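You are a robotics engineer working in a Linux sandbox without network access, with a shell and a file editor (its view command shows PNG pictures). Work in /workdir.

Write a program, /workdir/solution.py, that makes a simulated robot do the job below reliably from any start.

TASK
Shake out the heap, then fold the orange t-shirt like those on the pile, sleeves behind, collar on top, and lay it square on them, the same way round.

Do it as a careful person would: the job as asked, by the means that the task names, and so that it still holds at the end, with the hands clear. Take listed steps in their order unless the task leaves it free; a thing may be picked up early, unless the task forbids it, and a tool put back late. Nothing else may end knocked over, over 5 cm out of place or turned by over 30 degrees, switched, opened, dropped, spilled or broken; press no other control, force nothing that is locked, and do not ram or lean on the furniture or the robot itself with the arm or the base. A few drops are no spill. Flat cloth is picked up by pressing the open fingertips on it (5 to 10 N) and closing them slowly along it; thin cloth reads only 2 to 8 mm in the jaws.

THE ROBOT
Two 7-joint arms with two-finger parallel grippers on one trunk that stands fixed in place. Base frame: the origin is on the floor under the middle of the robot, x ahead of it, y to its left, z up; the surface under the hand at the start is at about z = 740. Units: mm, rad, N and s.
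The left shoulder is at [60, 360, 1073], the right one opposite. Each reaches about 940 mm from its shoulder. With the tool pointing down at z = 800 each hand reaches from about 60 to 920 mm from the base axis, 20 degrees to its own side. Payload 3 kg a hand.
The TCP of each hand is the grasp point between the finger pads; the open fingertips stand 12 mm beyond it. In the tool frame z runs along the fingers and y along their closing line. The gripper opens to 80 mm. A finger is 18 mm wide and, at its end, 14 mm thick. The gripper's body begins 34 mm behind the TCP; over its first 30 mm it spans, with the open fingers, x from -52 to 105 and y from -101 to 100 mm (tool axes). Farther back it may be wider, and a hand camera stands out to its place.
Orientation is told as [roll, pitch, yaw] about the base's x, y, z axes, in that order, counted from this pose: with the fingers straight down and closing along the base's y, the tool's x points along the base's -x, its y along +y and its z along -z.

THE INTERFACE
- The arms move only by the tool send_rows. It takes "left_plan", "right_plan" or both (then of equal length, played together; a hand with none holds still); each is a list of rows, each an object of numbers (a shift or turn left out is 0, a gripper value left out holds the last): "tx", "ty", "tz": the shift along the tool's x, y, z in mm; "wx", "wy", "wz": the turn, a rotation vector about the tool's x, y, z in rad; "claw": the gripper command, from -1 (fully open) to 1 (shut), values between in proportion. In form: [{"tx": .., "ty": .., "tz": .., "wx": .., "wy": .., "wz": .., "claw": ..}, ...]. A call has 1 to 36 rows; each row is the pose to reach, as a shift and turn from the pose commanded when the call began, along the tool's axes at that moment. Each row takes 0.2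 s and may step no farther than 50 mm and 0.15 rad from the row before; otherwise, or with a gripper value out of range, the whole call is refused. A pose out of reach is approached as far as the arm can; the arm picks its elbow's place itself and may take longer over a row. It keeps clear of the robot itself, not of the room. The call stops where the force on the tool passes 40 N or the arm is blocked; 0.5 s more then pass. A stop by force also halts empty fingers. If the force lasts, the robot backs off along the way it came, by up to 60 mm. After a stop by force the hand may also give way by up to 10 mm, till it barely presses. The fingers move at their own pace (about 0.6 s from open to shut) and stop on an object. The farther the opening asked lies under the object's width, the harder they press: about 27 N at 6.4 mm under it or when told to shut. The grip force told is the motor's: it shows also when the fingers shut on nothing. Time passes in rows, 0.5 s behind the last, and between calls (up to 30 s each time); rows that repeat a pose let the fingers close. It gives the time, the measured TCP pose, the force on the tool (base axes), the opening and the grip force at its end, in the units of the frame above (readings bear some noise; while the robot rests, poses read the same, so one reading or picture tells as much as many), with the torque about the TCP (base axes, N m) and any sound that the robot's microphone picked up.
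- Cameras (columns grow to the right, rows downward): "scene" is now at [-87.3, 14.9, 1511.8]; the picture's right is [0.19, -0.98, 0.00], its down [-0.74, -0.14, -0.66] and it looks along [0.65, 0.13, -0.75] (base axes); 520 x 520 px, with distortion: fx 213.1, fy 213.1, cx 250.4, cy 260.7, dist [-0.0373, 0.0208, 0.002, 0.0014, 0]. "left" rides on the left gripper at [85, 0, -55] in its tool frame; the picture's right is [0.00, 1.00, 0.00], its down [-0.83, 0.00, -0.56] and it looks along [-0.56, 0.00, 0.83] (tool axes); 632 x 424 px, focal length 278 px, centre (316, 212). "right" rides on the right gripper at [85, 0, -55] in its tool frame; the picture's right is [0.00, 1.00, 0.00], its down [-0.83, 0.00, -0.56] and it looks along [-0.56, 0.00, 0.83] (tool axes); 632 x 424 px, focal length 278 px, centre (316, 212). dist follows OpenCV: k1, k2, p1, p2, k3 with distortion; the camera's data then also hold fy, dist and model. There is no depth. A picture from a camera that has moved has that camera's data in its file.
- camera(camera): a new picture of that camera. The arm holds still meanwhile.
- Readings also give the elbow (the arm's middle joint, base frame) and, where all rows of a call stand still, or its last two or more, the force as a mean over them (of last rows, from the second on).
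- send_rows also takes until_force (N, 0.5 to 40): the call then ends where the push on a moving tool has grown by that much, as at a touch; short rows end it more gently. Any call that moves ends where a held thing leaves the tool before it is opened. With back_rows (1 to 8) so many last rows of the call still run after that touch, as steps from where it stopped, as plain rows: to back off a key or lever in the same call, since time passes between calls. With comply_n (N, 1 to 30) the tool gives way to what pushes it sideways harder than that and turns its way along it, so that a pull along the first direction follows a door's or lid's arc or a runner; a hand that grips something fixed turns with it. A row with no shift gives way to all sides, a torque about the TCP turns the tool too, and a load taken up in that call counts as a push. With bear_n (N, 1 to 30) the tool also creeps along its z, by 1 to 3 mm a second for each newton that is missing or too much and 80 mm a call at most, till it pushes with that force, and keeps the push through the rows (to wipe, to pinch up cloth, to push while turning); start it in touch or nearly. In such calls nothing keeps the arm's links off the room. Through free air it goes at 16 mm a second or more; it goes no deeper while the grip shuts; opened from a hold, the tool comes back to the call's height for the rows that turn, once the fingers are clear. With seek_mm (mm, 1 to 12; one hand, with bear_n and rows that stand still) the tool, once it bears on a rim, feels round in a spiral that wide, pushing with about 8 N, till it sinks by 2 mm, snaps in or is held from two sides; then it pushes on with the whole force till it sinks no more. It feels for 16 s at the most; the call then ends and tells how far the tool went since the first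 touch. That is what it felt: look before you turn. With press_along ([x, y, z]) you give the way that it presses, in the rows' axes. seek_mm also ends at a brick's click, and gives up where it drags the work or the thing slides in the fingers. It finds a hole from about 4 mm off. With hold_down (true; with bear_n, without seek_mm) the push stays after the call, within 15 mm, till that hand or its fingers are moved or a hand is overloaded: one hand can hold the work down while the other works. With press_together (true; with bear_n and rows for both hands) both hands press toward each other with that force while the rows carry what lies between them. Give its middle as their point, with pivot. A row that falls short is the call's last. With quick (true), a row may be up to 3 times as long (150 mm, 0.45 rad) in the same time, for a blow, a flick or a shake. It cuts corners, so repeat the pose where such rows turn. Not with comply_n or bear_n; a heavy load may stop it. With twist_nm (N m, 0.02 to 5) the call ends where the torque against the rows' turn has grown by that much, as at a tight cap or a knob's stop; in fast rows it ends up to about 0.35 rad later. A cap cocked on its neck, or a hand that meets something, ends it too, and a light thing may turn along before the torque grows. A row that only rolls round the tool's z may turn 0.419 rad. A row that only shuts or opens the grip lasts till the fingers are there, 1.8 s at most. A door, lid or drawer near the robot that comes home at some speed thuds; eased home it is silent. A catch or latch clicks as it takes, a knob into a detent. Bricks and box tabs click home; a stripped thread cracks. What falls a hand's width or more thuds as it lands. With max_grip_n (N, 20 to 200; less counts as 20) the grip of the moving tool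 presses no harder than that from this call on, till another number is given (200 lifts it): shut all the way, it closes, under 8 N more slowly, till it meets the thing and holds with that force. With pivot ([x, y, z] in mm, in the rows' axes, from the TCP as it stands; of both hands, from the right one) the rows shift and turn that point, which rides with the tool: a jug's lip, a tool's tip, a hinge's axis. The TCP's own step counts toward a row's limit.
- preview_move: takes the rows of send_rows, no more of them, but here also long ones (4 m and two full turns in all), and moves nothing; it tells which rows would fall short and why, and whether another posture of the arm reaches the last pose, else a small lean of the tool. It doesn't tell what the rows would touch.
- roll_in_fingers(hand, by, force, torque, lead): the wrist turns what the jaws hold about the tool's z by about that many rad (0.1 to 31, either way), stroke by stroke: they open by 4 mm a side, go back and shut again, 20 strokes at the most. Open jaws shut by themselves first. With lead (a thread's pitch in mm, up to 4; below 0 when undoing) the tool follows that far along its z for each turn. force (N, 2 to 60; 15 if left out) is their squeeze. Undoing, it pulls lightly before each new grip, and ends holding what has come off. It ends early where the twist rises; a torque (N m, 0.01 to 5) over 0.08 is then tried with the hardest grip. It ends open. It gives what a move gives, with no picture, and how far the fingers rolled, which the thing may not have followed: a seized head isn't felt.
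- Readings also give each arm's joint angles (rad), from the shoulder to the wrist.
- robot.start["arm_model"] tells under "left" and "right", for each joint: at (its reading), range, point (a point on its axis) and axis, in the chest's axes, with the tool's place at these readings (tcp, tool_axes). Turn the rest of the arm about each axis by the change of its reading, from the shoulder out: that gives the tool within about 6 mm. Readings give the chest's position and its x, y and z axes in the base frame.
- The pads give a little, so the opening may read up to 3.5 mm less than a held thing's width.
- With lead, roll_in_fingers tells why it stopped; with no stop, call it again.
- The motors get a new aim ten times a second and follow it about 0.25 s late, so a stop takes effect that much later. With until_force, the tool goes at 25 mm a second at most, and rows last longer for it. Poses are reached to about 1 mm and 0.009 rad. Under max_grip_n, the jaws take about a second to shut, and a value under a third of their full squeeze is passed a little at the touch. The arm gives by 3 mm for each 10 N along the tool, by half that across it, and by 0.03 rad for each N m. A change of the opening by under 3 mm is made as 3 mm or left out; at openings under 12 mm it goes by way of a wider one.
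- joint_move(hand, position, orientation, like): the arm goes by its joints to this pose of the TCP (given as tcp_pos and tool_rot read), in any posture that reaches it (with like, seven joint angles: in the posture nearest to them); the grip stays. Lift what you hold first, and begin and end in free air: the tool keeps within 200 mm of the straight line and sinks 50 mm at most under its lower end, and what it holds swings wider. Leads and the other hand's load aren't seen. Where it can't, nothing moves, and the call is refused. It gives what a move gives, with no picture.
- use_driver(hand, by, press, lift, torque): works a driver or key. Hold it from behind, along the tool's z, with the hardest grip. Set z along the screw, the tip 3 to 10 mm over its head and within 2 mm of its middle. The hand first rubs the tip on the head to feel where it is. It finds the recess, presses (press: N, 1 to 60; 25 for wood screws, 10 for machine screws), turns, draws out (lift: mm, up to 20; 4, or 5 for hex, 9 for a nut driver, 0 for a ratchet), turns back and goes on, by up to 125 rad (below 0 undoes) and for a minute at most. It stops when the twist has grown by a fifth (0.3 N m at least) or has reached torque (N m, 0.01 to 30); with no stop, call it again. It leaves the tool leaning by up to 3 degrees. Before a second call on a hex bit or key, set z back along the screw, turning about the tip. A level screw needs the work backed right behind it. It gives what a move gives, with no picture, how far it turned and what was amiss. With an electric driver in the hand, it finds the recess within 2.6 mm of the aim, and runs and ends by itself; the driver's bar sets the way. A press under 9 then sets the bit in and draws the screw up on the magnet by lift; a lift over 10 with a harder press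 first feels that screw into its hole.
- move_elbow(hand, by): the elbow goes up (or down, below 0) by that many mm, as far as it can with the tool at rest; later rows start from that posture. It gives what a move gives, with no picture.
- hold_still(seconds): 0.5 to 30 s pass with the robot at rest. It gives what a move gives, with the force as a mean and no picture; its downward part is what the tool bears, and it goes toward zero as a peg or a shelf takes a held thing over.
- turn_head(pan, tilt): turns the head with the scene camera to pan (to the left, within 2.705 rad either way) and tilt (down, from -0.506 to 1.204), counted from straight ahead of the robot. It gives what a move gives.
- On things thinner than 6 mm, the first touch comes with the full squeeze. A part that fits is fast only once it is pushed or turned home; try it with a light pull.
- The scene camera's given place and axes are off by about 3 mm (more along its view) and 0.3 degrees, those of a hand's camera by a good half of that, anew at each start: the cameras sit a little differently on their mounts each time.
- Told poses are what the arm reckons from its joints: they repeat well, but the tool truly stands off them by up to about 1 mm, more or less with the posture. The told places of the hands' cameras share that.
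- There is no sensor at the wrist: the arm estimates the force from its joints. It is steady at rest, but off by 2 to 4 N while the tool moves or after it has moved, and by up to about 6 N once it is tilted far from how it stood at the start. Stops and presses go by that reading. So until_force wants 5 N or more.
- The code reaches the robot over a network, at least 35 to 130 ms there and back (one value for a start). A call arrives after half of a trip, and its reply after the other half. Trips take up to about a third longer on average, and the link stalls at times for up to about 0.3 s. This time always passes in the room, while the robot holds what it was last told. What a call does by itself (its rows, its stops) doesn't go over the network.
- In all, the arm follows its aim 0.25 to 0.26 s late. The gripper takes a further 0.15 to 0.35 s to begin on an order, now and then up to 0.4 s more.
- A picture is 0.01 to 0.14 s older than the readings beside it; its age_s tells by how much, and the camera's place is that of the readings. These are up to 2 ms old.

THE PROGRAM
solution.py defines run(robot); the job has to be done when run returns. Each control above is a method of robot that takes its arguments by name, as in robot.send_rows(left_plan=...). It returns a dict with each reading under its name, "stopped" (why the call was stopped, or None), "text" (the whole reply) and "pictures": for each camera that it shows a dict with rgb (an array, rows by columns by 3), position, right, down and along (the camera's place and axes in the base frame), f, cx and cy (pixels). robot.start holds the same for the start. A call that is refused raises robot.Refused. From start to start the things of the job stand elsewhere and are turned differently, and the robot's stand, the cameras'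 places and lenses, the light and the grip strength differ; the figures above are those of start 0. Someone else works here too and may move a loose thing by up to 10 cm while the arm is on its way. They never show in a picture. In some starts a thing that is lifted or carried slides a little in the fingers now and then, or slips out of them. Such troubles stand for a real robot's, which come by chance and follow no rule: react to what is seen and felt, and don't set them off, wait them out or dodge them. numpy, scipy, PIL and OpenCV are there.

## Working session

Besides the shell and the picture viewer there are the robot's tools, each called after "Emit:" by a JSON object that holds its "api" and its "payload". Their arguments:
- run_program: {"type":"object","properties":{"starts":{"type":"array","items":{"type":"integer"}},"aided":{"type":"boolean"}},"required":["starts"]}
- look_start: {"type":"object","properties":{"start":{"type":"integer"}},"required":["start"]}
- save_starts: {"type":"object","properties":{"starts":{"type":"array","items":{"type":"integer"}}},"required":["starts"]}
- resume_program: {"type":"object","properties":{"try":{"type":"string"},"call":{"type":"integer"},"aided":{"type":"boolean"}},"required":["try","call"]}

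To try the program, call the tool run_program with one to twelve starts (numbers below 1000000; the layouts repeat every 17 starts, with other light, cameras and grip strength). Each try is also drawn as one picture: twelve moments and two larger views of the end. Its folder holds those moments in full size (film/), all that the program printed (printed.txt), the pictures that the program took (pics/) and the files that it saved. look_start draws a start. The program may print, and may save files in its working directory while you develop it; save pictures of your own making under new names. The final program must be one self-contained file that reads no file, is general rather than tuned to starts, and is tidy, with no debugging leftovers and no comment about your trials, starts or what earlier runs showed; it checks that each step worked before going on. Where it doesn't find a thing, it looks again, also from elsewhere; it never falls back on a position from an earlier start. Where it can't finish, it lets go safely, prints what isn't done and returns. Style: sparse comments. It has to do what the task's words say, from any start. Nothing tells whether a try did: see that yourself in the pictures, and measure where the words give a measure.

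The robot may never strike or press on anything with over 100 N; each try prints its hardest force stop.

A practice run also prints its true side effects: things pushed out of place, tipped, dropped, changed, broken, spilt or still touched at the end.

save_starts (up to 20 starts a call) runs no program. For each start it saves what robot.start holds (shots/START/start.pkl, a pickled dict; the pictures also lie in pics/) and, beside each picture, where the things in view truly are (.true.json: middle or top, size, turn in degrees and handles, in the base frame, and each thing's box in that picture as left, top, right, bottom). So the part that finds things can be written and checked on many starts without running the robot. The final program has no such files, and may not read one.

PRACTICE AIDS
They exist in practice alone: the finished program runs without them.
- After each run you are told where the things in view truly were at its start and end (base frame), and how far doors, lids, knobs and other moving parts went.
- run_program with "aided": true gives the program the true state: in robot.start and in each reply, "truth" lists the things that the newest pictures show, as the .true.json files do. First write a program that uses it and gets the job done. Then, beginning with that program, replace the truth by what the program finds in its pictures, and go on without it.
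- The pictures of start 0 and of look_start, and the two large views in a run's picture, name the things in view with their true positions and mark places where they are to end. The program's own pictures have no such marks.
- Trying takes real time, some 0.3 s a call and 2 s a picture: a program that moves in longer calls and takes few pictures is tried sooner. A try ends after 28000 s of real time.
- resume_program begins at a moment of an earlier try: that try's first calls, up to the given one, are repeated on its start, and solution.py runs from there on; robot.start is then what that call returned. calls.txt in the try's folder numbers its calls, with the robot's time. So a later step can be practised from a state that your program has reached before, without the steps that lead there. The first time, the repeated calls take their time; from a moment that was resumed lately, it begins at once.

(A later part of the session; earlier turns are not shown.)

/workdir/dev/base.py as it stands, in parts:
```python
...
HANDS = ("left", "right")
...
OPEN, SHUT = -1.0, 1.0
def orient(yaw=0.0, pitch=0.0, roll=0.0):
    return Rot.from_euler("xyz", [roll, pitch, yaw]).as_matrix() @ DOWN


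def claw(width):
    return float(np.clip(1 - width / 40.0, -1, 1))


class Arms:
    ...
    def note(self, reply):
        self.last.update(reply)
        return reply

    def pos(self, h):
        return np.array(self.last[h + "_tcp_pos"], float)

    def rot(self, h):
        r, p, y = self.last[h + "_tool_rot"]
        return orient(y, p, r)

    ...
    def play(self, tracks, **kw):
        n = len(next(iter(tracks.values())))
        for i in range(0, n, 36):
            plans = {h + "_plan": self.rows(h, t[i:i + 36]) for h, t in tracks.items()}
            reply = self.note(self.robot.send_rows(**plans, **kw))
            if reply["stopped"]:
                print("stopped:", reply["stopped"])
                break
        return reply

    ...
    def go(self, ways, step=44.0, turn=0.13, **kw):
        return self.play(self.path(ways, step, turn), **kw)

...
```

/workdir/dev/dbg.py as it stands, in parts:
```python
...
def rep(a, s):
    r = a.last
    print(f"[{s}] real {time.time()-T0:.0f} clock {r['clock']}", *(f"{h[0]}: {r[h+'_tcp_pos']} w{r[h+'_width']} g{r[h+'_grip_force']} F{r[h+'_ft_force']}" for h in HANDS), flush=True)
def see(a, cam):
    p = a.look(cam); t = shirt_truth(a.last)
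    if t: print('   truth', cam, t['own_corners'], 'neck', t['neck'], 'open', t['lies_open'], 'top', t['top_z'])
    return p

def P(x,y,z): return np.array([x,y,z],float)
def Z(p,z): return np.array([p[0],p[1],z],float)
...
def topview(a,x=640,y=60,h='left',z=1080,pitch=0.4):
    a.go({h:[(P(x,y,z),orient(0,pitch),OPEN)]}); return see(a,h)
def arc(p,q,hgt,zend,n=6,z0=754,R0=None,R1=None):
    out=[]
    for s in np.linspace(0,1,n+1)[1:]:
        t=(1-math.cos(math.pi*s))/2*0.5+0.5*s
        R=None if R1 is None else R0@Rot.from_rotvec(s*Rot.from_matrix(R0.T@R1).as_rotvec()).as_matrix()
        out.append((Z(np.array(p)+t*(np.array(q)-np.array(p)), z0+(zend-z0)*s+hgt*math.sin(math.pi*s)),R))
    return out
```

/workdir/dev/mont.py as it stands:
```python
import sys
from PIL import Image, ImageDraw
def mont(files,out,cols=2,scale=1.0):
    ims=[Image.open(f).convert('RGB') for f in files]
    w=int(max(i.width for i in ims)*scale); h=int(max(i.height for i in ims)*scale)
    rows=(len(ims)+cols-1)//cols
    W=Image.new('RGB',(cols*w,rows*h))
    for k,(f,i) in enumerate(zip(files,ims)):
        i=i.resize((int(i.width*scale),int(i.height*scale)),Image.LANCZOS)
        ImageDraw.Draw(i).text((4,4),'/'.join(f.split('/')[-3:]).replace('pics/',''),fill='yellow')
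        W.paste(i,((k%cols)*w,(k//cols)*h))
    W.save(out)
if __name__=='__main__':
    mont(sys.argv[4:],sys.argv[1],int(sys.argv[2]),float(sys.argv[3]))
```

```bash
cd /workdir; cat >> dev/dbg.py <<'EOF'
def pinch2(a, spec, force=7, z0=761, hover=810, n=6):
    # spec: hand -> (inner finger's point, outward unit vector, width, R)
    c={h:np.array(p,float)+np.array(u,float)*w/2 for h,(p,u,w,R) in spec.items()}
    a.go({h:[(Z(c[h],hover),s[3],claw(s[2])),(Z(c[h],z0),)] for h,s in spec.items()})
    a.play({h:[(a.pos(h),a.rot(h),claw(s[2]))]*3 for h,s in spec.items()},bear_n=force); rep(a,'bear')
    a.play({h:[(a.pos(h)-Z(np.array(u,float)*(w/2-1)*s,0),a.rot(h),claw(w*(1-s))) for s in np.linspace(0,1,n+1)[1:]] for h,(p,u,w,R) in spec.items()},bear_n=force); rep(a,'shut')
EOF
cat > dev/e7.py <<'EOF'

def run(robot):
    a = Arms(robot)
    RF=orient(0,-0.15); RN=orient(0,-0.35)
    far,near,sg='left','right',-1
    pf,qf,pn,qn=(785,155),(785,92),(478,178),(478,72)
    a.go({far:[(P(700,-sg*250,1000),RF),(Z(pf,880),RF)],near:[(P(450,sg*150,950),RN),(Z(pn,880),RN)]}); rep(a,'pre')
    pinch2(a,{far:(pf,(0,1),30,RF),near:(pn,(0,1),34,RN)})
    see(a,far); see(a,near)
    a.go({far:arc(pf,qf,25,766),near:arc(pn,qn,48,771)}); rep(a,'fold')
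    a.go({h:[(None,None,claw(26))] for h in HANDS}); rep(a,'open')
    a.go({h:[(a.pos(h)+P(0,sg*35,2),),(a.pos(h)+P(0,sg*38,80),)] for h in HANDS})
    a.go({'left':[(P(520,250,950),orient(0))],'right':[(P(520,-250,950),orient(0))]}); rep(a,'apart')
    a.go({'right':[(P(450,-380,1050),orient(0))]})
    topview(a,610,60,pitch=0.5)
    RL, RR = orient(-math.pi/2), orient(math.pi/2)
    a.go({'left':[(P(750,150,950),RL)],'right':[(P(720,-100,950),RR)]})
    pl,pr=(785,100),(788,-46)
    pinch2(a,{'left':(pl,(1,0),32,RL),'right':(pr,(1,0),32,RR)})
    see(a,'left'); see(a,'right')
    a.go({'left':arc(pl,(412,100),150,772,10),'right':arc(pr,(412,-46),150,772,10)}); rep(a,'fold')
    a.go({h:[(None,None,claw(26))] for h in HANDS}); rep(a,'open')
    a.go({h:[(a.pos(h)+P(-35,0,2),),(a.pos(h)+P(-38,0,80),)] for h in HANDS})
    a.go({'left':[(P(520,250,950),orient(0))],'right':[(P(450,-380,1000),orient(0))]}); rep(a,'apart')
    topview(a,560,40,z=980,pitch=0.6)
EOF
cat dev/base.py dev/dbg.py dev/e7.py > solution.py
```

```text
(no output)
```

Emit:
{"api": "resume_program", "payload": {"try": "runs/010_start0", "call": 45, "aided": true}}

```text
start 0: the program ran to its end; ended at 133 s after 25 calls; force stops 0; side effects: none; picture: runs/011_start0/film.png
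truly, at the start (base frame, mm): orange t-shirt middle [534.0, 140.0, 772.0], its own corners (two of the hem, then the upper outer ends) [[456.0, 155.0, 741.0], [528.0, 145.0, 741.0], [558.0, 33.0, 741.0], [499.0, 228.0, 741.0]], the middle of its top edge [610.0, 98.0, 745.0], 21% lying open; folded orange t-shirt middle [546.0, 414.0, 771.0], turned -113.0 degrees; folded orange t-shirt middle [541.0, 412.0, 750.0], turned -116.0 degrees; honey jar middle [411.0, -295.0, 777.0], turned 0.0 degrees; jam jar middle [411.0, -371.0, 777.0], turned 0.0 degrees; gift crate middle [610.0, -485.0, 763.0], turned -90.0 degrees
truly, at the end (base frame, mm): orange t-shirt middle [588.0, 24.0, 748.0], its own corners (two of the hem, then the upper outer ends) [[804.0, 71.0, 768.0], [808.0, 4.0, 758.0], [495.0, -11.0, 754.0], [520.0, 64.0, 752.0]], the middle of its top edge [389.0, 22.0, 742.0], 50% lying open; honey jar middle [411.0, -295.0, 777.0], turned 0.0 degrees; jam jar middle [411.0, -371.0, 777.0], turned 0.0 degrees; pillar candle middle [411.0, -447.0, 781.0], turned 0.0 degrees; tea tin middle [411.0, -523.0, 780.0], turned 0.0 degrees; gift crate middle [610.0, -485.0, 763.0], turned -90.0 degrees; cinnamon tin middle [411.0, -599.0, 782.0], turned 0.0 degrees; folded orange t-shirt middle [546.0, 414.0, 771.0], turned -113.0 degrees; folded orange t-shirt middle [541.0, 412.0, 750.0], turned -116.0 degrees
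 88.9 l: [784.7, 154.9, 881.2] w79.8 g0.1 F[1.6, -2.6, -0.7] r: [479.1, 178.3, 880.4] w25.4 g0.1 F[2.5, 1.9, -2.3]
[bear] real 97 clock 91.8 l: [785.7, 169.8, 756.6] w30.2 g0.1 F[-0.5, -1.9, 1.6] r: [481.1, 196.1, 756.3] w33.6 g0.3 F[-0.1, 1.9, 7.7]
[shut] real 108 clock 93.6 l: [787.9, 155.8, 755.3] w3.6 g5.8 F[-0.3, 0.9, 6.0] r: [481.4, 180.9, 756.5] w5.2 g3.8 F[-0.7, 3.5, 7.1]
   truth left [[811.0, 160.0, 745.0], [809.0, 5.0, 758.0], [494.0, 8.0, 754.0], [523.0, 189.0, 749.0]] neck [389.0, 22.0, 742.0] open 0.68 top 773.0
   truth right [[811.0, 160.0, 745.0], [809.0, 5.0, 758.0], [494.0, 8.0, 754.0], [523.0, 189.0, 749.0]] neck [389.0, 22.0, 742.0] open 0.68 top 773.0
[fold] real 124 clock 96.0 l: [784.2, 91.9, 761.6] w3.1 g5.6 F[2.5, -2.7, 2.7] r: [478.2, 70.1, 766.8] w5.2 g4.1 F[1.7, 0.2, -2.0]
[open] real 153 clock 101.7 l: [784.2, 91.9, 761.8] w26.2 g0.1 F[2.9, -2.7, 1.8] r: [478.4, 70.1, 765.7] w26.2 g0.0 F[2.1, 0.2, -2.4]
[apart] real 167 clock 106.0 l: [519.5, 249.3, 950.6] w26.2 g0.1 F[-2.2, -0.2, 1.2] r: [520.3, -250.0, 950.7] w26.2 g0.1 F[0.7, 1.2, -1.6]
   truth left [[804.0, 71.0, 768.0], [808.0, 4.0, 758.0], [495.0, -11.0, 754.0], [520.0, 64.0, 752.0]] neck [389.0, 22.0, 742.0] open 0.5 top 776.0
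[bear] real 179 clock 117.8 l: [800.3, 99.8, 799.8] w31.5 g0.2 F[0.2, -3.8, -1.1] r: [799.7, -47.2, 804.4] w32.3 g0.1 F[-1.4, 2.7, 0.2]
[shut] real 181 clock 119.7 l: [785.9, 100.2, 784.1] w0.0 g20.7 F[0.1, -2.4, -0.5] r: [784.5, -47.0, 789.8] w0.0 g21.1 F[0.1, 0.8, -1.4]
   truth left [[804.0, 71.0, 768.0], [808.0, 4.0, 758.0], [495.0, -11.0, 754.0], [520.0, 64.0, 752.0]] neck [389.0, 22.0, 742.0] open 0.5 top 776.0
   truth right [[804.0, 71.0, 768.0], [808.0, 4.0, 758.0], [495.0, -11.0, 754.0], [520.0, 64.0, 752.0]] neck [389.0, 22.0, 742.0] open 0.5 top 776.0
[fold] real 192 clock 125.3 l: [411.6, 101.7, 773.0] w0.0 g20.5 F[-1.4, -3.1, 0.1] r: [411.7, -43.6, 771.9] w0.0 g21.1 F[0.7, 1.4, -0.3]
[open] real 197 clock 126.5 l: [411.6, 101.8, 773.0] w26.0 g0.0 F[-1.5, -3.1, 0.0] r: [411.7, -43.5, 771.9] w26.0 g0.1 F[0.6, 1.5, -0.3]
stopped: stopped in row 10 (left hand): the arm was blocked (forearm on something outside); the commanded pose is now the measured one
[apart] real 205 clock 131.1 l: [468.9, 196.9, 916.3] w26.0 g0.1 F[-0.1, -0.9, -0.7] r: [421.1, -264.3, 948.5] w26.0 g0.0 F[0.6, 0.6, 0.0]
   truth left [[804.0, 71.0, 768.0], [808.0, 4.0, 758.0], [495.0, -11.0, 754.0], [520.0, 64.0, 752.0]] neck [389.0, 22.0, 742.0] open 0.5 top 776.0
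```

```bash
cd /workdir; ls runs/011*/pics/*.png; tail -1 runs/011*/calls.txt; F=($(ls runs/011*/pics/*.png)); python3 dev/tv.py v/a.png 2 1.6 330,880,-220,300 ${F[3]} ${F[6]}; python3 dev/mont.py v/m.png 2 1 ${F[1]} ${F[2]} ${F[4]} ${F[5]}
```

```text
runs/011_start0/pics/062_left.png
runs/011_start0/pics/068_left.png
runs/011_start0/pics/069_right.png
runs/011_start0/pics/079_left.png
runs/011_start0/pics/085_left.png
runs/011_start0/pics/087_right.png
runs/011_start0/pics/094_left.png
70 133.3 s camera
```

View /workdir/v/a.png

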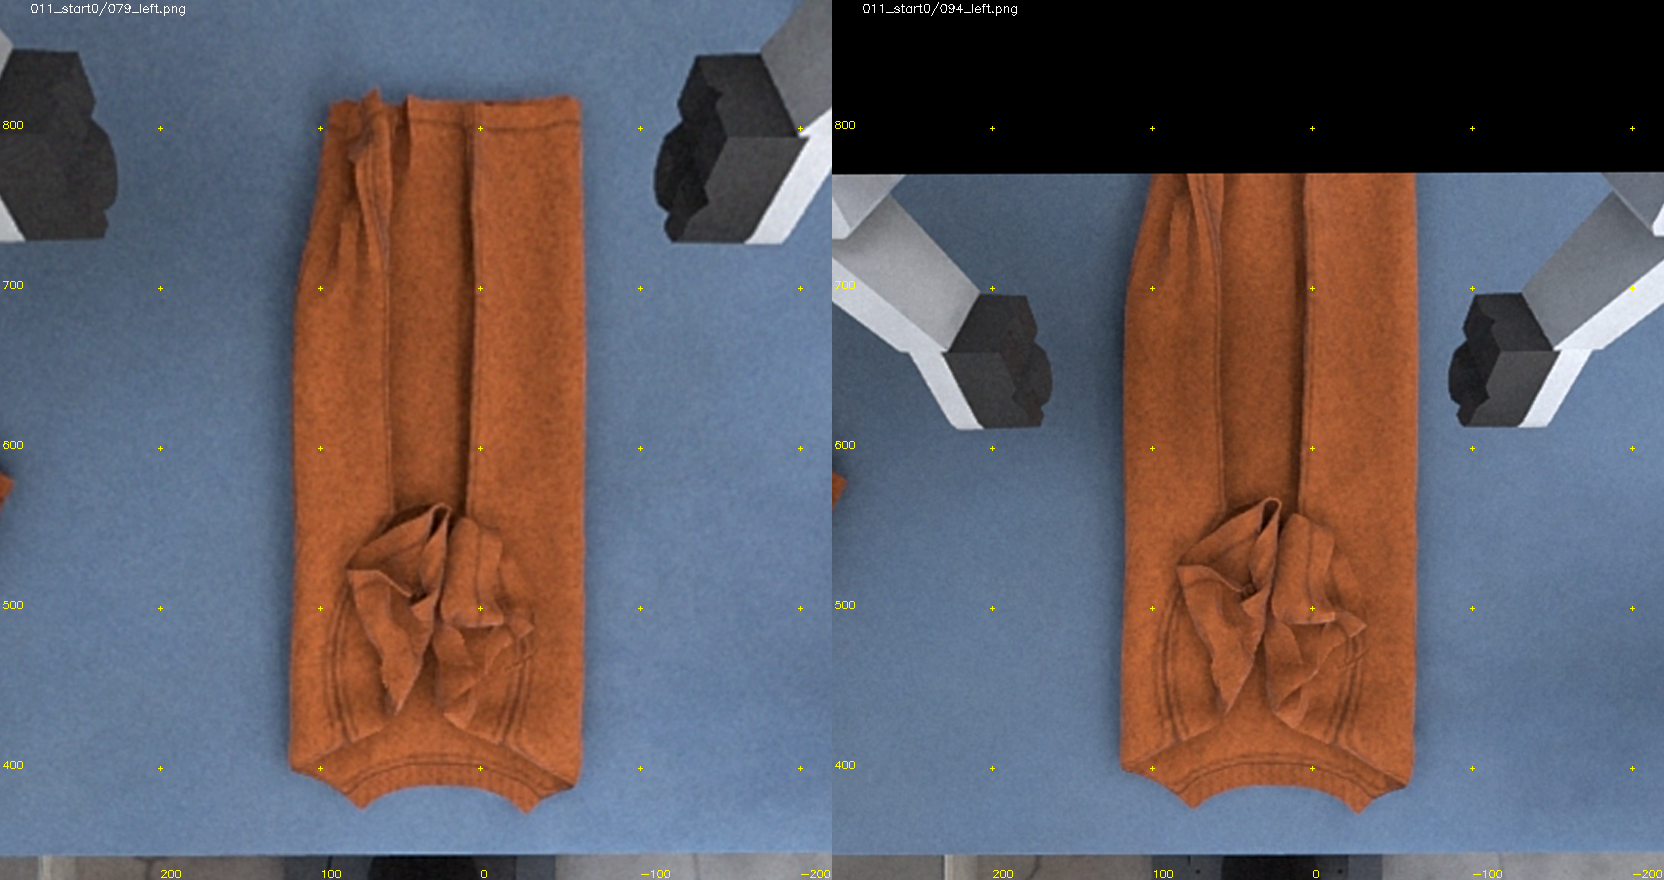

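```bash
cd /workdir; ls runs/011*/film; python3 dev/mont.py v/m.png 4 0.9 $(ls runs/011*/film/*.png | tail -8); tail -14 runs/011*/calls.txt
```

```text
00_58s.png
01_65s.png
02_73s.png
03_80s.png
04_89s.png
05_96s.png
06_108s.png
07_114s.png
08_120s.png
09_127s.png
10_133s.png
11_133s.png
57 109.7 s send_rows
58 109.8 s camera
59 113.8 s send_rows
60 116.5 s send_rows
61 117.8 s send_rows
62 119.7 s send_rows
63 119.8 s camera
64 119.9 s camera
65 125.3 s send_rows
66 126.5 s send_rows
67 128.5 s send_rows
68 131.1 s send_rows
69 133.2 s send_rows
70 133.3 s camera
```

View /workdir/v/m.png

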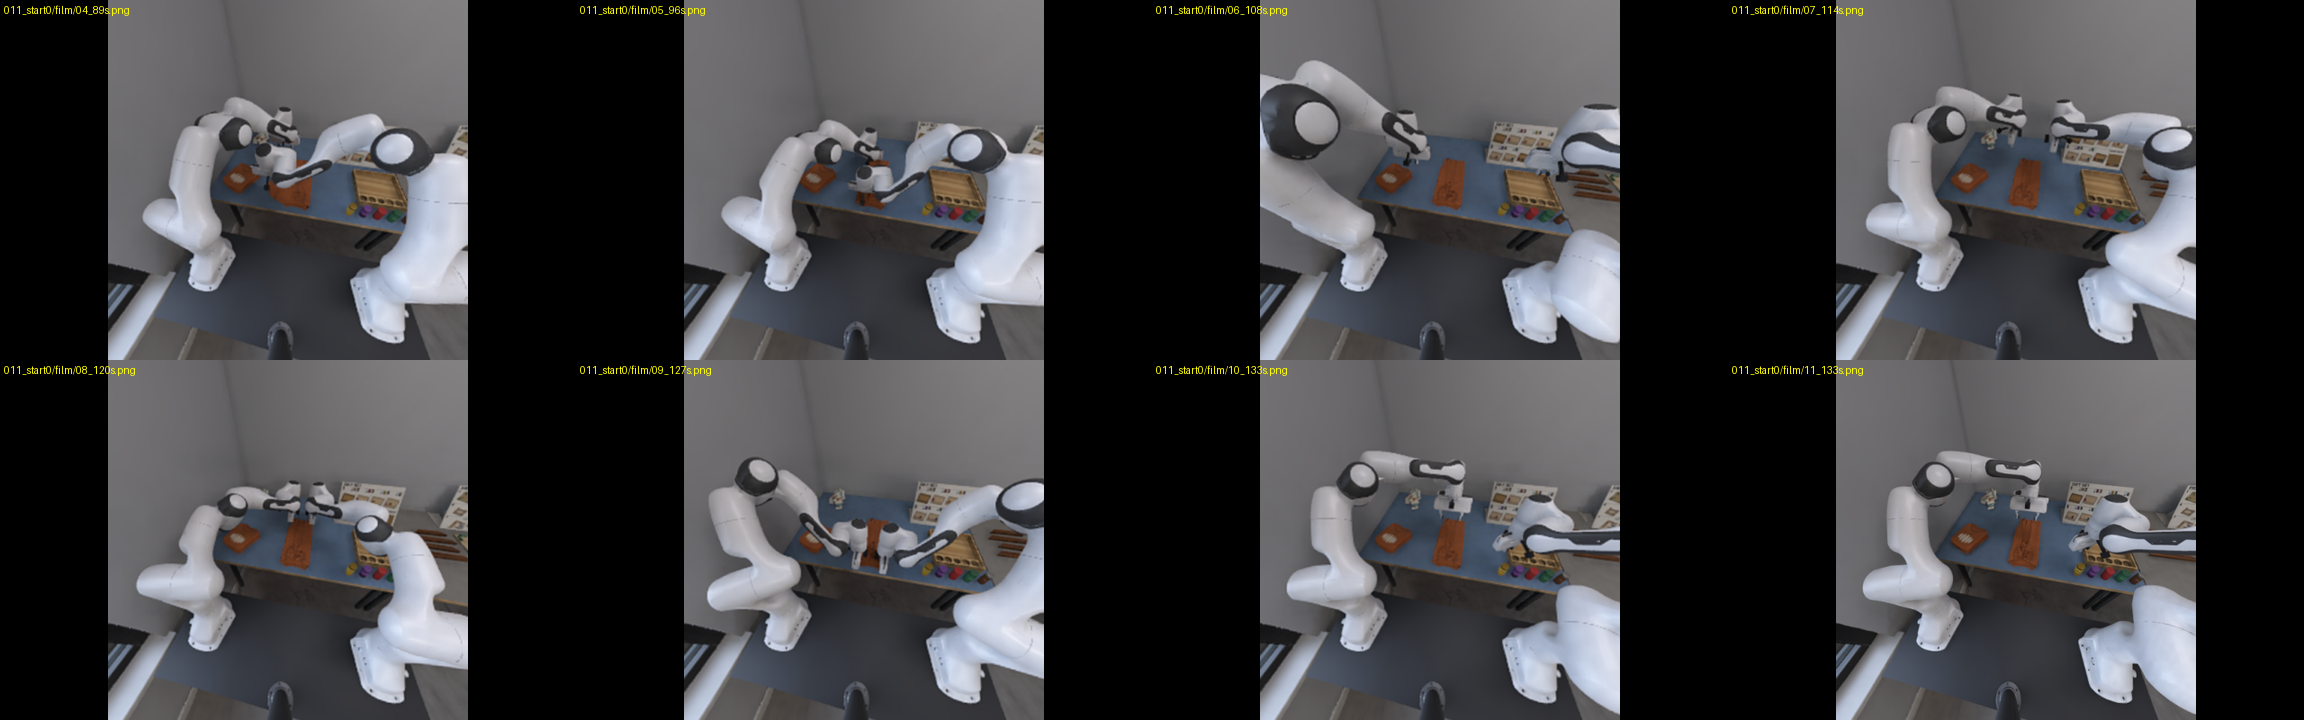

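```bash
cd /workdir; python3 - <<'EOF'
s=open('dev/dbg.py').read()
s=s.replace("""F{r[h+'_ft_force']}" for""","""Fz{r[h+'_ft_force'][2]} E{[round(v) for v in r[h+'_elbow']]}" for""")
s+='''
def elbows(a):
    for h in HANDS:
        r=a.note(a.robot.move_elbow(hand=h,by=200))
    rep(a,'elbows')
'''
open('dev/dbg.py','w').write(s)
s=open('dev/base.py').read()
s=s.replace('''            if reply["stopped"]:''','''            if "short" in reply["text"]:
                print([t for t in reply["text"].split("\\n") if "short" in t])
            if reply["stopped"]:''')
open('dev/base.py','w').write(s)
EOF
cat > dev/e8.py <<'EOF'

def run(robot):
    a = Arms(robot); rep(a,'start')
    elbows(a)
    RL, RR = orient(-math.pi/2,-0.3), orient(math.pi/2,-0.3)
    a.go({'left':[(P(750,150,900),RL)],'right':[(P(720,-100,900),RR)]}); rep(a,'pre')
    pl,pr=(783,84),(785,-44)
    pinch2(a,{'left':(pl,(1,0),32,RL),'right':(pr,(1,0),32,RR)},z0=763)
    see(a,'left'); see(a,'right')
    a.go({'left':arc(pl,(420,92),150,778,10),'right':arc(pr,(420,-44),150,778,10)}); rep(a,'fold')
    a.go({h:[(None,None,claw(26))] for h in HANDS}); rep(a,'open')
    a.go({h:[(a.pos(h)+P(-35,0,0),),(a.pos(h)+P(-38,0,80),)] for h in HANDS}); rep(a,'up')
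    a.go({'left':[(P(520,150,950),orient(0))],'right':[(P(450,-380,1000),orient(0))]}); rep(a,'apart')
    elbows(a)
    topview(a,560,40,z=980,pitch=0.6)
EOF
cat dev/base.py dev/dbg.py dev/e8.py > solution.py
```

```text
(no output)
```

Emit:
{"api": "resume_program", "payload": {"try": "runs/011_start0", "call": 58, "aided": true}}

```text
start 0: the program ran to its end; ended at 143 s after 16 calls; force stops 0; side effects: none; picture: runs/012_start0/film.png
truly, at the start (base frame, mm): orange t-shirt middle [534.0, 140.0, 772.0], its own corners (two of the hem, then the upper outer ends) [[456.0, 155.0, 741.0], [528.0, 145.0, 741.0], [558.0, 33.0, 741.0], [499.0, 228.0, 741.0]], the middle of its top edge [610.0, 98.0, 745.0], 21% lying open; folded orange t-shirt middle [546.0, 414.0, 771.0], turned -113.0 degrees; folded orange t-shirt middle [541.0, 412.0, 750.0], turned -116.0 degrees; honey jar middle [411.0, -295.0, 777.0], turned 0.0 degrees; jam jar middle [411.0, -371.0, 777.0], turned 0.0 degrees; gift crate middle [610.0, -485.0, 763.0], turned -90.0 degrees
truly, at the end (base frame, mm): orange t-shirt middle [497.0, 23.0, 754.0], its own corners (two of the hem, then the upper outer ends) [[381.0, 81.0, 752.0], [388.0, -1.0, 742.0], [493.0, -13.0, 751.0], [519.0, 66.0, 751.0]], the middle of its top edge [393.0, 21.0, 742.0], 26% lying open; jam jar middle [411.0, -371.0, 777.0], turned 0.0 degrees; pillar candle middle [411.0, -447.0, 781.0], turned 0.0 degrees; honey jar middle [411.0, -295.0, 777.0], turned 0.0 degrees; tea tin middle [411.0, -523.0, 780.0], turned 0.0 degrees; gift crate middle [610.0, -485.0, 763.0], turned -90.0 degrees; cinnamon tin middle [411.0, -599.0, 782.0], turned 0.0 degrees; folded orange t-shirt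 middle [546.0, 414.0, 771.0], turned -113.0 degrees; folded orange t-shirt middle [541.0, 412.0, 750.0], turned -116.0 degrees
[start] real 85 clock 109.8 l: [610.4, 59.5, 1080.1] w80.0 g0.1 Fz-1.8 E[294, 283, 1288] r: [450.2, -380.0, 1050.5] w26.2 g0.0 Fz-0.1 E[11, -556, 1330]
[elbows] real 88 clock 112.3 l: [610.6, 59.4, 1079.9] w80.0 g0.1 Fz-2.6 E[294, 283, 1287] r: [450.3, -380.3, 1050.2] w26.2 g0.2 Fz-1.0 E[-6, -430, 1385]
[pre] real 91 clock 116.5 l: [748.1, 149.7, 899.2] w80.0 g0.0 Fz-0.2 E[334, 376, 1249] r: [719.9, -99.7, 899.1] w26.2 g0.0 Fz-1.9 E[274, -189, 1252]
[bear] real 111 clock 121.0 l: [800.4, 82.3, 757.4] w31.7 g0.7 Fz5.1 E[382, 309, 1096] r: [802.1, -40.8, 757.4] w31.7 g0.1 Fz5.6 E[351, -212, 1053]
[shut] real 126 clock 123.3 l: [786.3, 81.3, 757.5] w5.0 g5.5 Fz6.4 E[381, 317, 1117] r: [788.3, -40.4, 757.4] w4.2 g26.5 Fz7.3 E[338, -189, 1077]
   truth left [[785.0, 75.0, 764.0], [805.0, 0.0, 761.0], [498.0, -12.0, 754.0], [523.0, 63.0, 752.0]] neck [392.0, 21.0, 742.0] open 0.49 top 775.0
   truth right [[785.0, 75.0, 764.0], [805.0, 0.0, 761.0], [498.0, -12.0, 754.0], [523.0, 63.0, 752.0]] neck [392.0, 21.0, 742.0] open 0.49 top 775.0
[fold] real 167 clock 128.4 l: [417.9, 93.1, 773.5] w4.8 g5.5 Fz0.2 E[271, 331, 1321] r: [418.2, -43.0, 772.6] w4.2 g27.1 Fz-1.6 E[115, -129, 1297]
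[open] real 202 clock 134.0 l: [417.9, 93.1, 773.6] w25.8 g0.0 Fz0.0 E[271, 331, 1321] r: [418.1, -43.0, 772.6] w26.2 g0.0 Fz-2.3 E[115, -129, 1297]
[up] real 212 clock 135.4 l: [379.8, 93.8, 853.1] w25.8 g0.0 Fz-1.6 E[185, 361, 1375] r: [380.0, -42.3, 853.0] w26.2 g0.1 Fz-2.3 E[93, -220, 1366]
[apart] real 215 clock 138.9 l: [520.6, 149.7, 949.2] w25.8 g0.2 Fz-1.3 E[162, 349, 1383] r: [448.1, -381.0, 999.2] w26.2 g0.1 Fz-0.3 E[16, -485, 1371]
[elbows] real 217 clock 141.1 l: [520.3, 149.9, 949.2] w25.8 g0.0 Fz-1.2 E[162, 349, 1383] r: [448.1, -380.6, 999.0] w26.2 g0.1 Fz-1.8 E[15, -437, 1387]
   truth left [[381.0, 81.0, 752.0], [388.0, -1.0, 742.0], [493.0, -13.0, 751.0], [519.0, 66.0, 751.0]] neck [393.0, 21.0, 742.0] open 0.26 top 787.0
```

```bash
cd /workdir; grep -v truth runs/012*/printed.txt; tail -1 runs/012*/calls.txt; F=($(ls runs/012*/pics/*.png)); python3 dev/tv.py v/a.png 1 2 330,700,-150,200,755 ${F[3]}; python3 dev/mont.py v/m.png 2 1 ${F[1]} ${F[2]} v/a.png
```

```text
[start] real 85 clock 109.8 l: [610.4, 59.5, 1080.1] w80.0 g0.1 Fz-1.8 E[294, 283, 1288] r: [450.2, -380.0, 1050.5] w26.2 g0.0 Fz-0.1 E[11, -556, 1330]
[elbows] real 88 clock 112.3 l: [610.6, 59.4, 1079.9] w80.0 g0.1 Fz-2.6 E[294, 283, 1287] r: [450.3, -380.3, 1050.2] w26.2 g0.2 Fz-1.0 E[-6, -430, 1385]
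[pre] real 91 clock 116.5 l: [748.1, 149.7, 899.2] w80.0 g0.0 Fz-0.2 E[334, 376, 1249] r: [719.9, -99.7, 899.1] w26.2 g0.0 Fz-1.9 E[274, -189, 1252]
[bear] real 111 clock 121.0 l: [800.4, 82.3, 757.4] w31.7 g0.7 Fz5.1 E[382, 309, 1096] r: [802.1, -40.8, 757.4] w31.7 g0.1 Fz5.6 E[351, -212, 1053]
[shut] real 126 clock 123.3 l: [786.3, 81.3, 757.5] w5.0 g5.5 Fz6.4 E[381, 317, 1117] r: [788.3, -40.4, 757.4] w4.2 g26.5 Fz7.3 E[338, -189, 1077]
[fold] real 167 clock 128.4 l: [417.9, 93.1, 773.5] w4.8 g5.5 Fz0.2 E[271, 331, 1321] r: [418.2, -43.0, 772.6] w4.2 g27.1 Fz-1.6 E[115, -129, 1297]
[open] real 202 clock 134.0 l: [417.9, 93.1, 773.6] w25.8 g0.0 Fz0.0 E[271, 331, 1321] r: [418.1, -43.0, 772.6] w26.2 g0.0 Fz-2.3 E[115, -129, 1297]
[up] real 212 clock 135.4 l: [379.8, 93.8, 853.1] w25.8 g0.0 Fz-1.6 E[185, 361, 1375] r: [380.0, -42.3, 853.0] w26.2 g0.1 Fz-2.3 E[93, -220, 1366]
[apart] real 215 clock 138.9 l: [520.6, 149.7, 949.2] w25.8 g0.2 Fz-1.3 E[162, 349, 1383] r: [448.1, -381.0, 999.2] w26.2 g0.1 Fz-0.3 E[16, -485, 1371]
[elbows] real 217 clock 141.1 l: [520.3, 149.9, 949.2] w25.8 g0.0 Fz-1.2 E[162, 349, 1383] r: [448.1, -380.6, 999.0] w26.2 g0.1 Fz-1.8 E[15, -437, 1387]
74 143.2 s camera
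```

View /workdir/v/m.png

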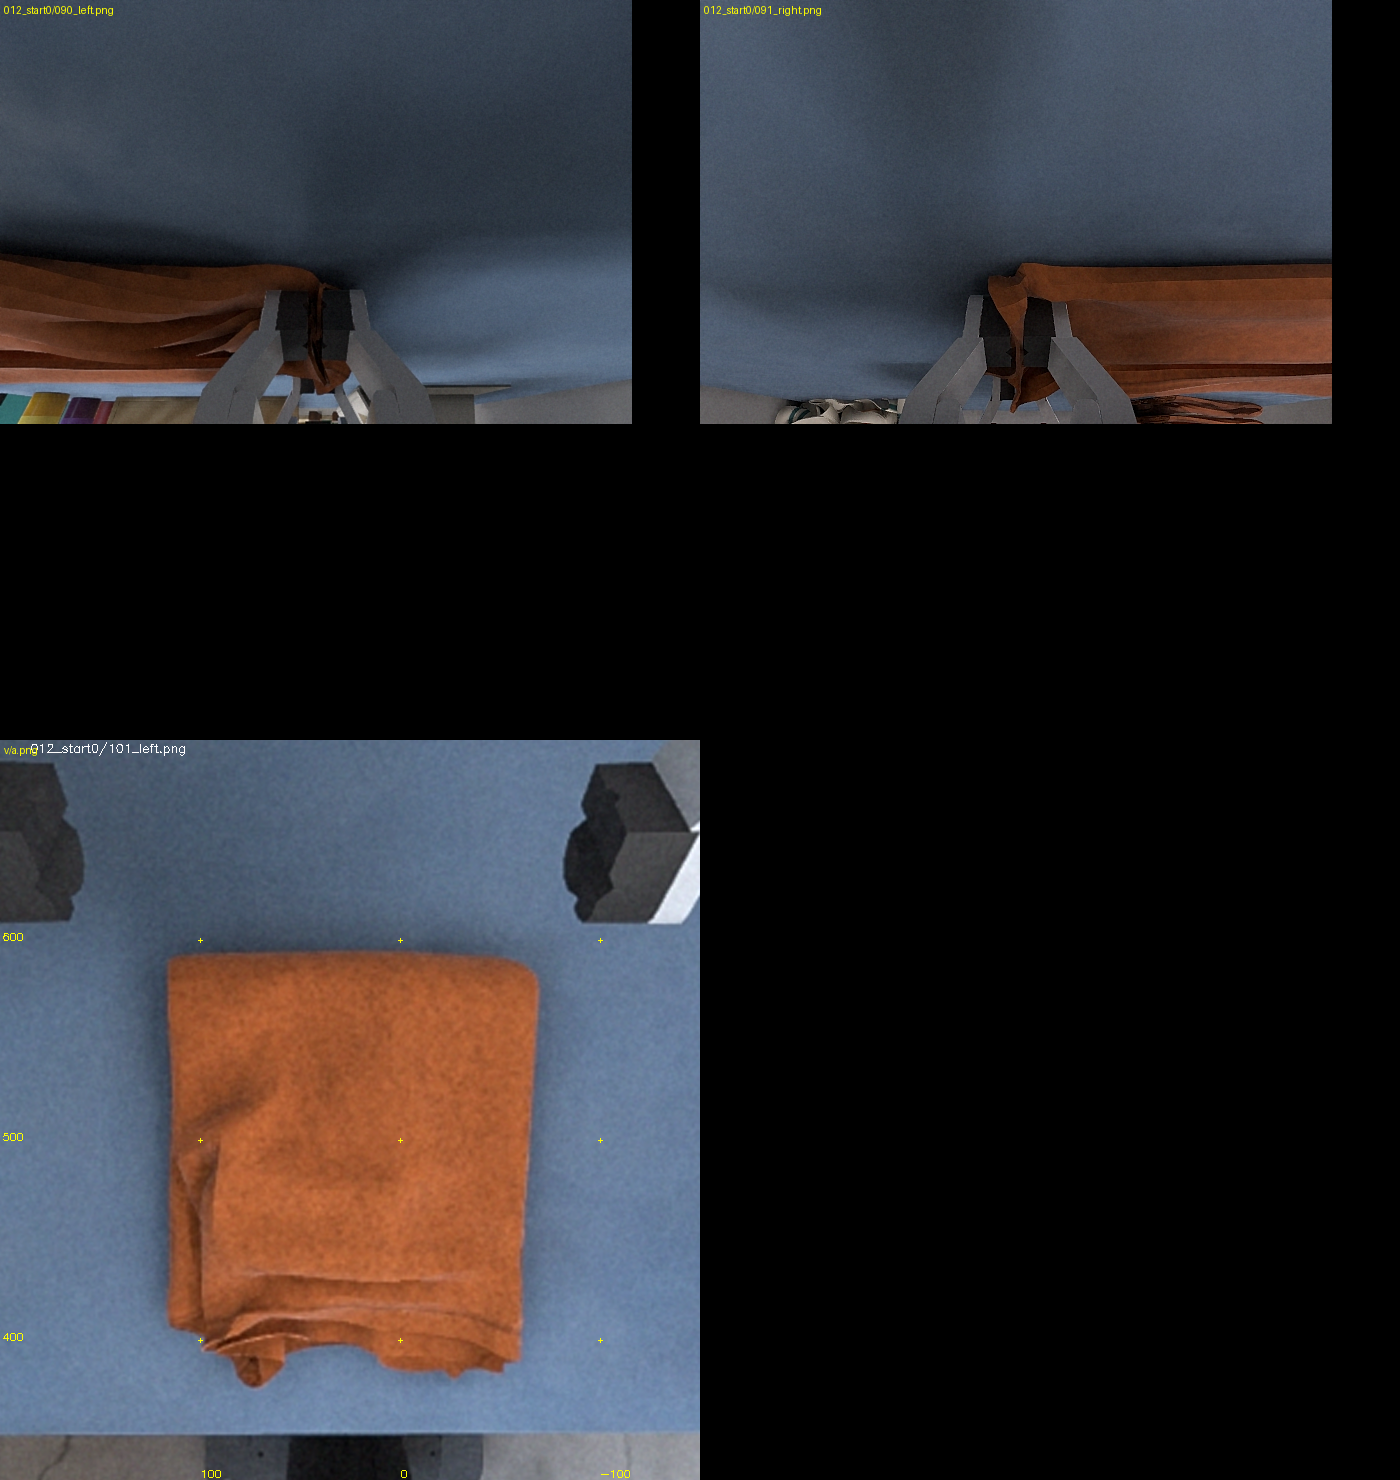

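```bash
cd /workdir; cat > dev/e9.py <<'EOF'

def run(robot):
    a = Arms(robot); rep(a,'start')
    RL = orient(-math.pi/2)
    a.go({'left':[(P(580,27,900),RL)],'right':[(P(350,-330,900),orient(1.0,-0.9))]}); rep(a,'pre')
    pinch2(a,{'left':((556,27),(1,0),40,RL)},z0=764,hover=820)
    a.go({'left':[(None,None,SHUT)]}); rep(a,'tight')
    see(a,'left')
    a.go({'left':[(P(545,27,820),)]}); see(a,'right')
    a.go({'left':[(P(500,27,900),),(P(470,27,1020),)]}); rep(a,'up'); see(a,'right'); see(a,'scene'); see(a,'left')
    d=np.array([0.92,-0.39]); c=np.array([546,414]); R=orient(-math.pi/2-0.4)
    a.go({'left':[(Z(c+d*110,1020),R),(Z(c+d*110,985),R)]}); rep(a,'over'); see(a,'scene')
    a.go({'left':[(Z(c+d*70,930),),(Z(c-d*30,850),),(Z(c-d*85,808),)]},step=30); rep(a,'laid'); see(a,'left')
    a.go({'left':[(None,None,claw(36))]}); rep(a,'open')
    a.go({'left':[(Z(c-d*85,900),),(P(500,380,1000),orient(0,0.3))]})
    topview(a,590,400,z=1000,pitch=0.6)
EOF
cat dev/base.py dev/dbg.py dev/e9.py > solution.py
```

```text
(no output)
```

Emit:
{"api": "resume_program", "payload": {"try": "runs/012_start0", "call": 74, "aided": true}}

```text
start 0: the program ran to its end; ended at 167 s after 20 calls; force stops 0; side effects: none; picture: runs/013_start0/film.png
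truly, at the start (base frame, mm): orange t-shirt middle [534.0, 140.0, 772.0], its own corners (two of the hem, then the upper outer ends) [[456.0, 155.0, 741.0], [528.0, 145.0, 741.0], [558.0, 33.0, 741.0], [499.0, 228.0, 741.0]], the middle of its top edge [610.0, 98.0, 745.0], 21% lying open; folded orange t-shirt middle [546.0, 414.0, 771.0], turned -113.0 degrees; folded orange t-shirt middle [541.0, 412.0, 750.0], turned -116.0 degrees; honey jar middle [411.0, -295.0, 777.0], turned 0.0 degrees; jam jar middle [411.0, -371.0, 777.0], turned 0.0 degrees; gift crate middle [610.0, -485.0, 763.0], turned -90.0 degrees
truly, at the end (base frame, mm): orange t-shirt middle [564.0, 164.0, 773.0], its own corners (two of the hem, then the upper outer ends) [[537.0, 249.0, 742.0], [508.0, 173.0, 742.0], [536.0, 141.0, 770.0], [582.0, 204.0, 775.0]], the middle of its top edge [511.0, 185.0, 743.0], 21% lying open; jam jar middle [411.0, -371.0, 777.0], turned 0.0 degrees; honey jar middle [411.0, -295.0, 777.0], turned 0.0 degrees; pillar candle middle [411.0, -447.0, 781.0], turned 0.0 degrees; folded orange t-shirt middle [546.0, 414.0, 771.0], turned -113.0 degrees; tea tin middle [411.0, -523.0, 780.0], turned 0.0 degrees; folded orange t-shirt middle [541.0, 412.0, 750.0], turned -116.0 degrees; cinnamon tin middle [411.0, -599.0, 782.0], turned 0.0 degrees; gift crate middle [610.0, -485.0, 763.0], turned -90.0 degrees
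150.5 l: [558.5, 25.7, 759.4] w6.3 g6.0 Fz6.6 E[361, 377, 1199] r: [399.1, -355.0, 949.6] w26.2 g0.0 Fz-1.5 E[-56, -550, 1312]
[tight] real 176 clock 151.3 l: [558.6, 25.7, 759.3] w6.3 g5.8 Fz6.7 E[361, 377, 1199] r: [399.2, -355.0, 949.5] w26.2 g0.0 Fz-1.5 E[-56, -550, 1312]
   truth left [[382.0, 84.0, 748.0], [388.0, 4.0, 743.0], [491.0, -13.0, 751.0], [518.0, 66.0, 751.0]] neck [392.0, 22.0, 742.0] open 0.24 top 785.0
   truth right [[378.0, 85.0, 748.0], [384.0, 4.0, 743.0], [488.0, -11.0, 753.0], [514.0, 66.0, 760.0]] neck [388.0, 23.0, 742.0] open 0.22 top 825.0
[up] real 203 clock 154.7 l: [469.6, 26.5, 1019.9] w5.7 g4.1 Fz-1.1 E[237, 429, 1338] r: [399.4, -354.9, 949.5] w26.2 g0.1 Fz-1.9 E[-56, -550, 1311]
   truth right [[458.0, 79.0, 808.0], [433.0, 11.0, 823.0], [466.0, -2.0, 912.0], [478.0, 57.0, 941.0]] neck [435.0, 27.0, 824.0] open 0.11 top 1028.0
   truth scene [[466.0, 72.0, 807.0], [448.0, 12.0, 822.0], [472.0, -3.0, 912.0], [481.0, 56.0, 941.0]] neck [447.0, 27.0, 822.0] open 0.1 top 1028.0
   truth left [[459.0, 75.0, 808.0], [434.0, 10.0, 822.0], [467.0, -3.0, 912.0], [479.0, 57.0, 940.0]] neck [439.0, 28.0, 823.0] open 0.11 top 1028.0
stopped: stopped in row 5 (left hand): the arm was blocked (forearm on something outside); the commanded pose is now the measured one
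[over] real 221 clock 157.5 l: [538.1, 159.2, 1020.0] w5.7 g4.0 Fz-0.7 E[212, 492, 1330] r: [399.2, -355.1, 949.5] w26.2 g0.0 Fz-3.0 E[-57, -550, 1311]
   truth scene [[541.0, 218.0, 805.0], [503.0, 154.0, 821.0], [530.0, 134.0, 906.0], [553.0, 189.0, 936.0]] neck [510.0, 172.0, 824.0] open 0.11 top 1028.0
stopped: stopped in row 3 (left hand): the arm was blocked (forearm on something outside); the commanded pose is now the measured one
[laid] real 232 clock 159.5 l: [544.3, 176.7, 1013.0] w5.7 g4.1 Fz-2.1 E[204, 489, 1336] r: [399.2, -355.0, 949.5] w26.2 g0.0 Fz-2.3 E[-56, -550, 1312]
   truth left [[545.0, 241.0, 797.0], [507.0, 172.0, 814.0], [535.0, 151.0, 898.0], [560.0, 208.0, 926.0]] neck [514.0, 189.0, 817.0] open 0.11 top 1021.0
[open] real 242 clock 160.9 l: [544.2, 176.5, 1013.0] w35.7 g0.2 Fz-1.6 E[204, 489, 1336] r: [399.2, -355.0, 949.5] w26.2 g0.1 Fz-2.3 E[-56, -550, 1311]
stopped: stopped in row 2 (left hand): the arm was blocked (forearm on something outside); the commanded pose is now the measured one
   truth left [[537.0, 249.0, 742.0], [508.0, 173.0, 742.0], [536.0, 141.0, 770.0], [582.0, 204.0, 775.0]] neck [511.0, 185.0, 743.0] open 0.21 top 819.0
```

```bash
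cd /workdir; F=($(ls runs/013*/pics/*.png)); python3 dev/mont.py v/m.png 3 1 ${F[@]:1}
```

```text
(no output)
```

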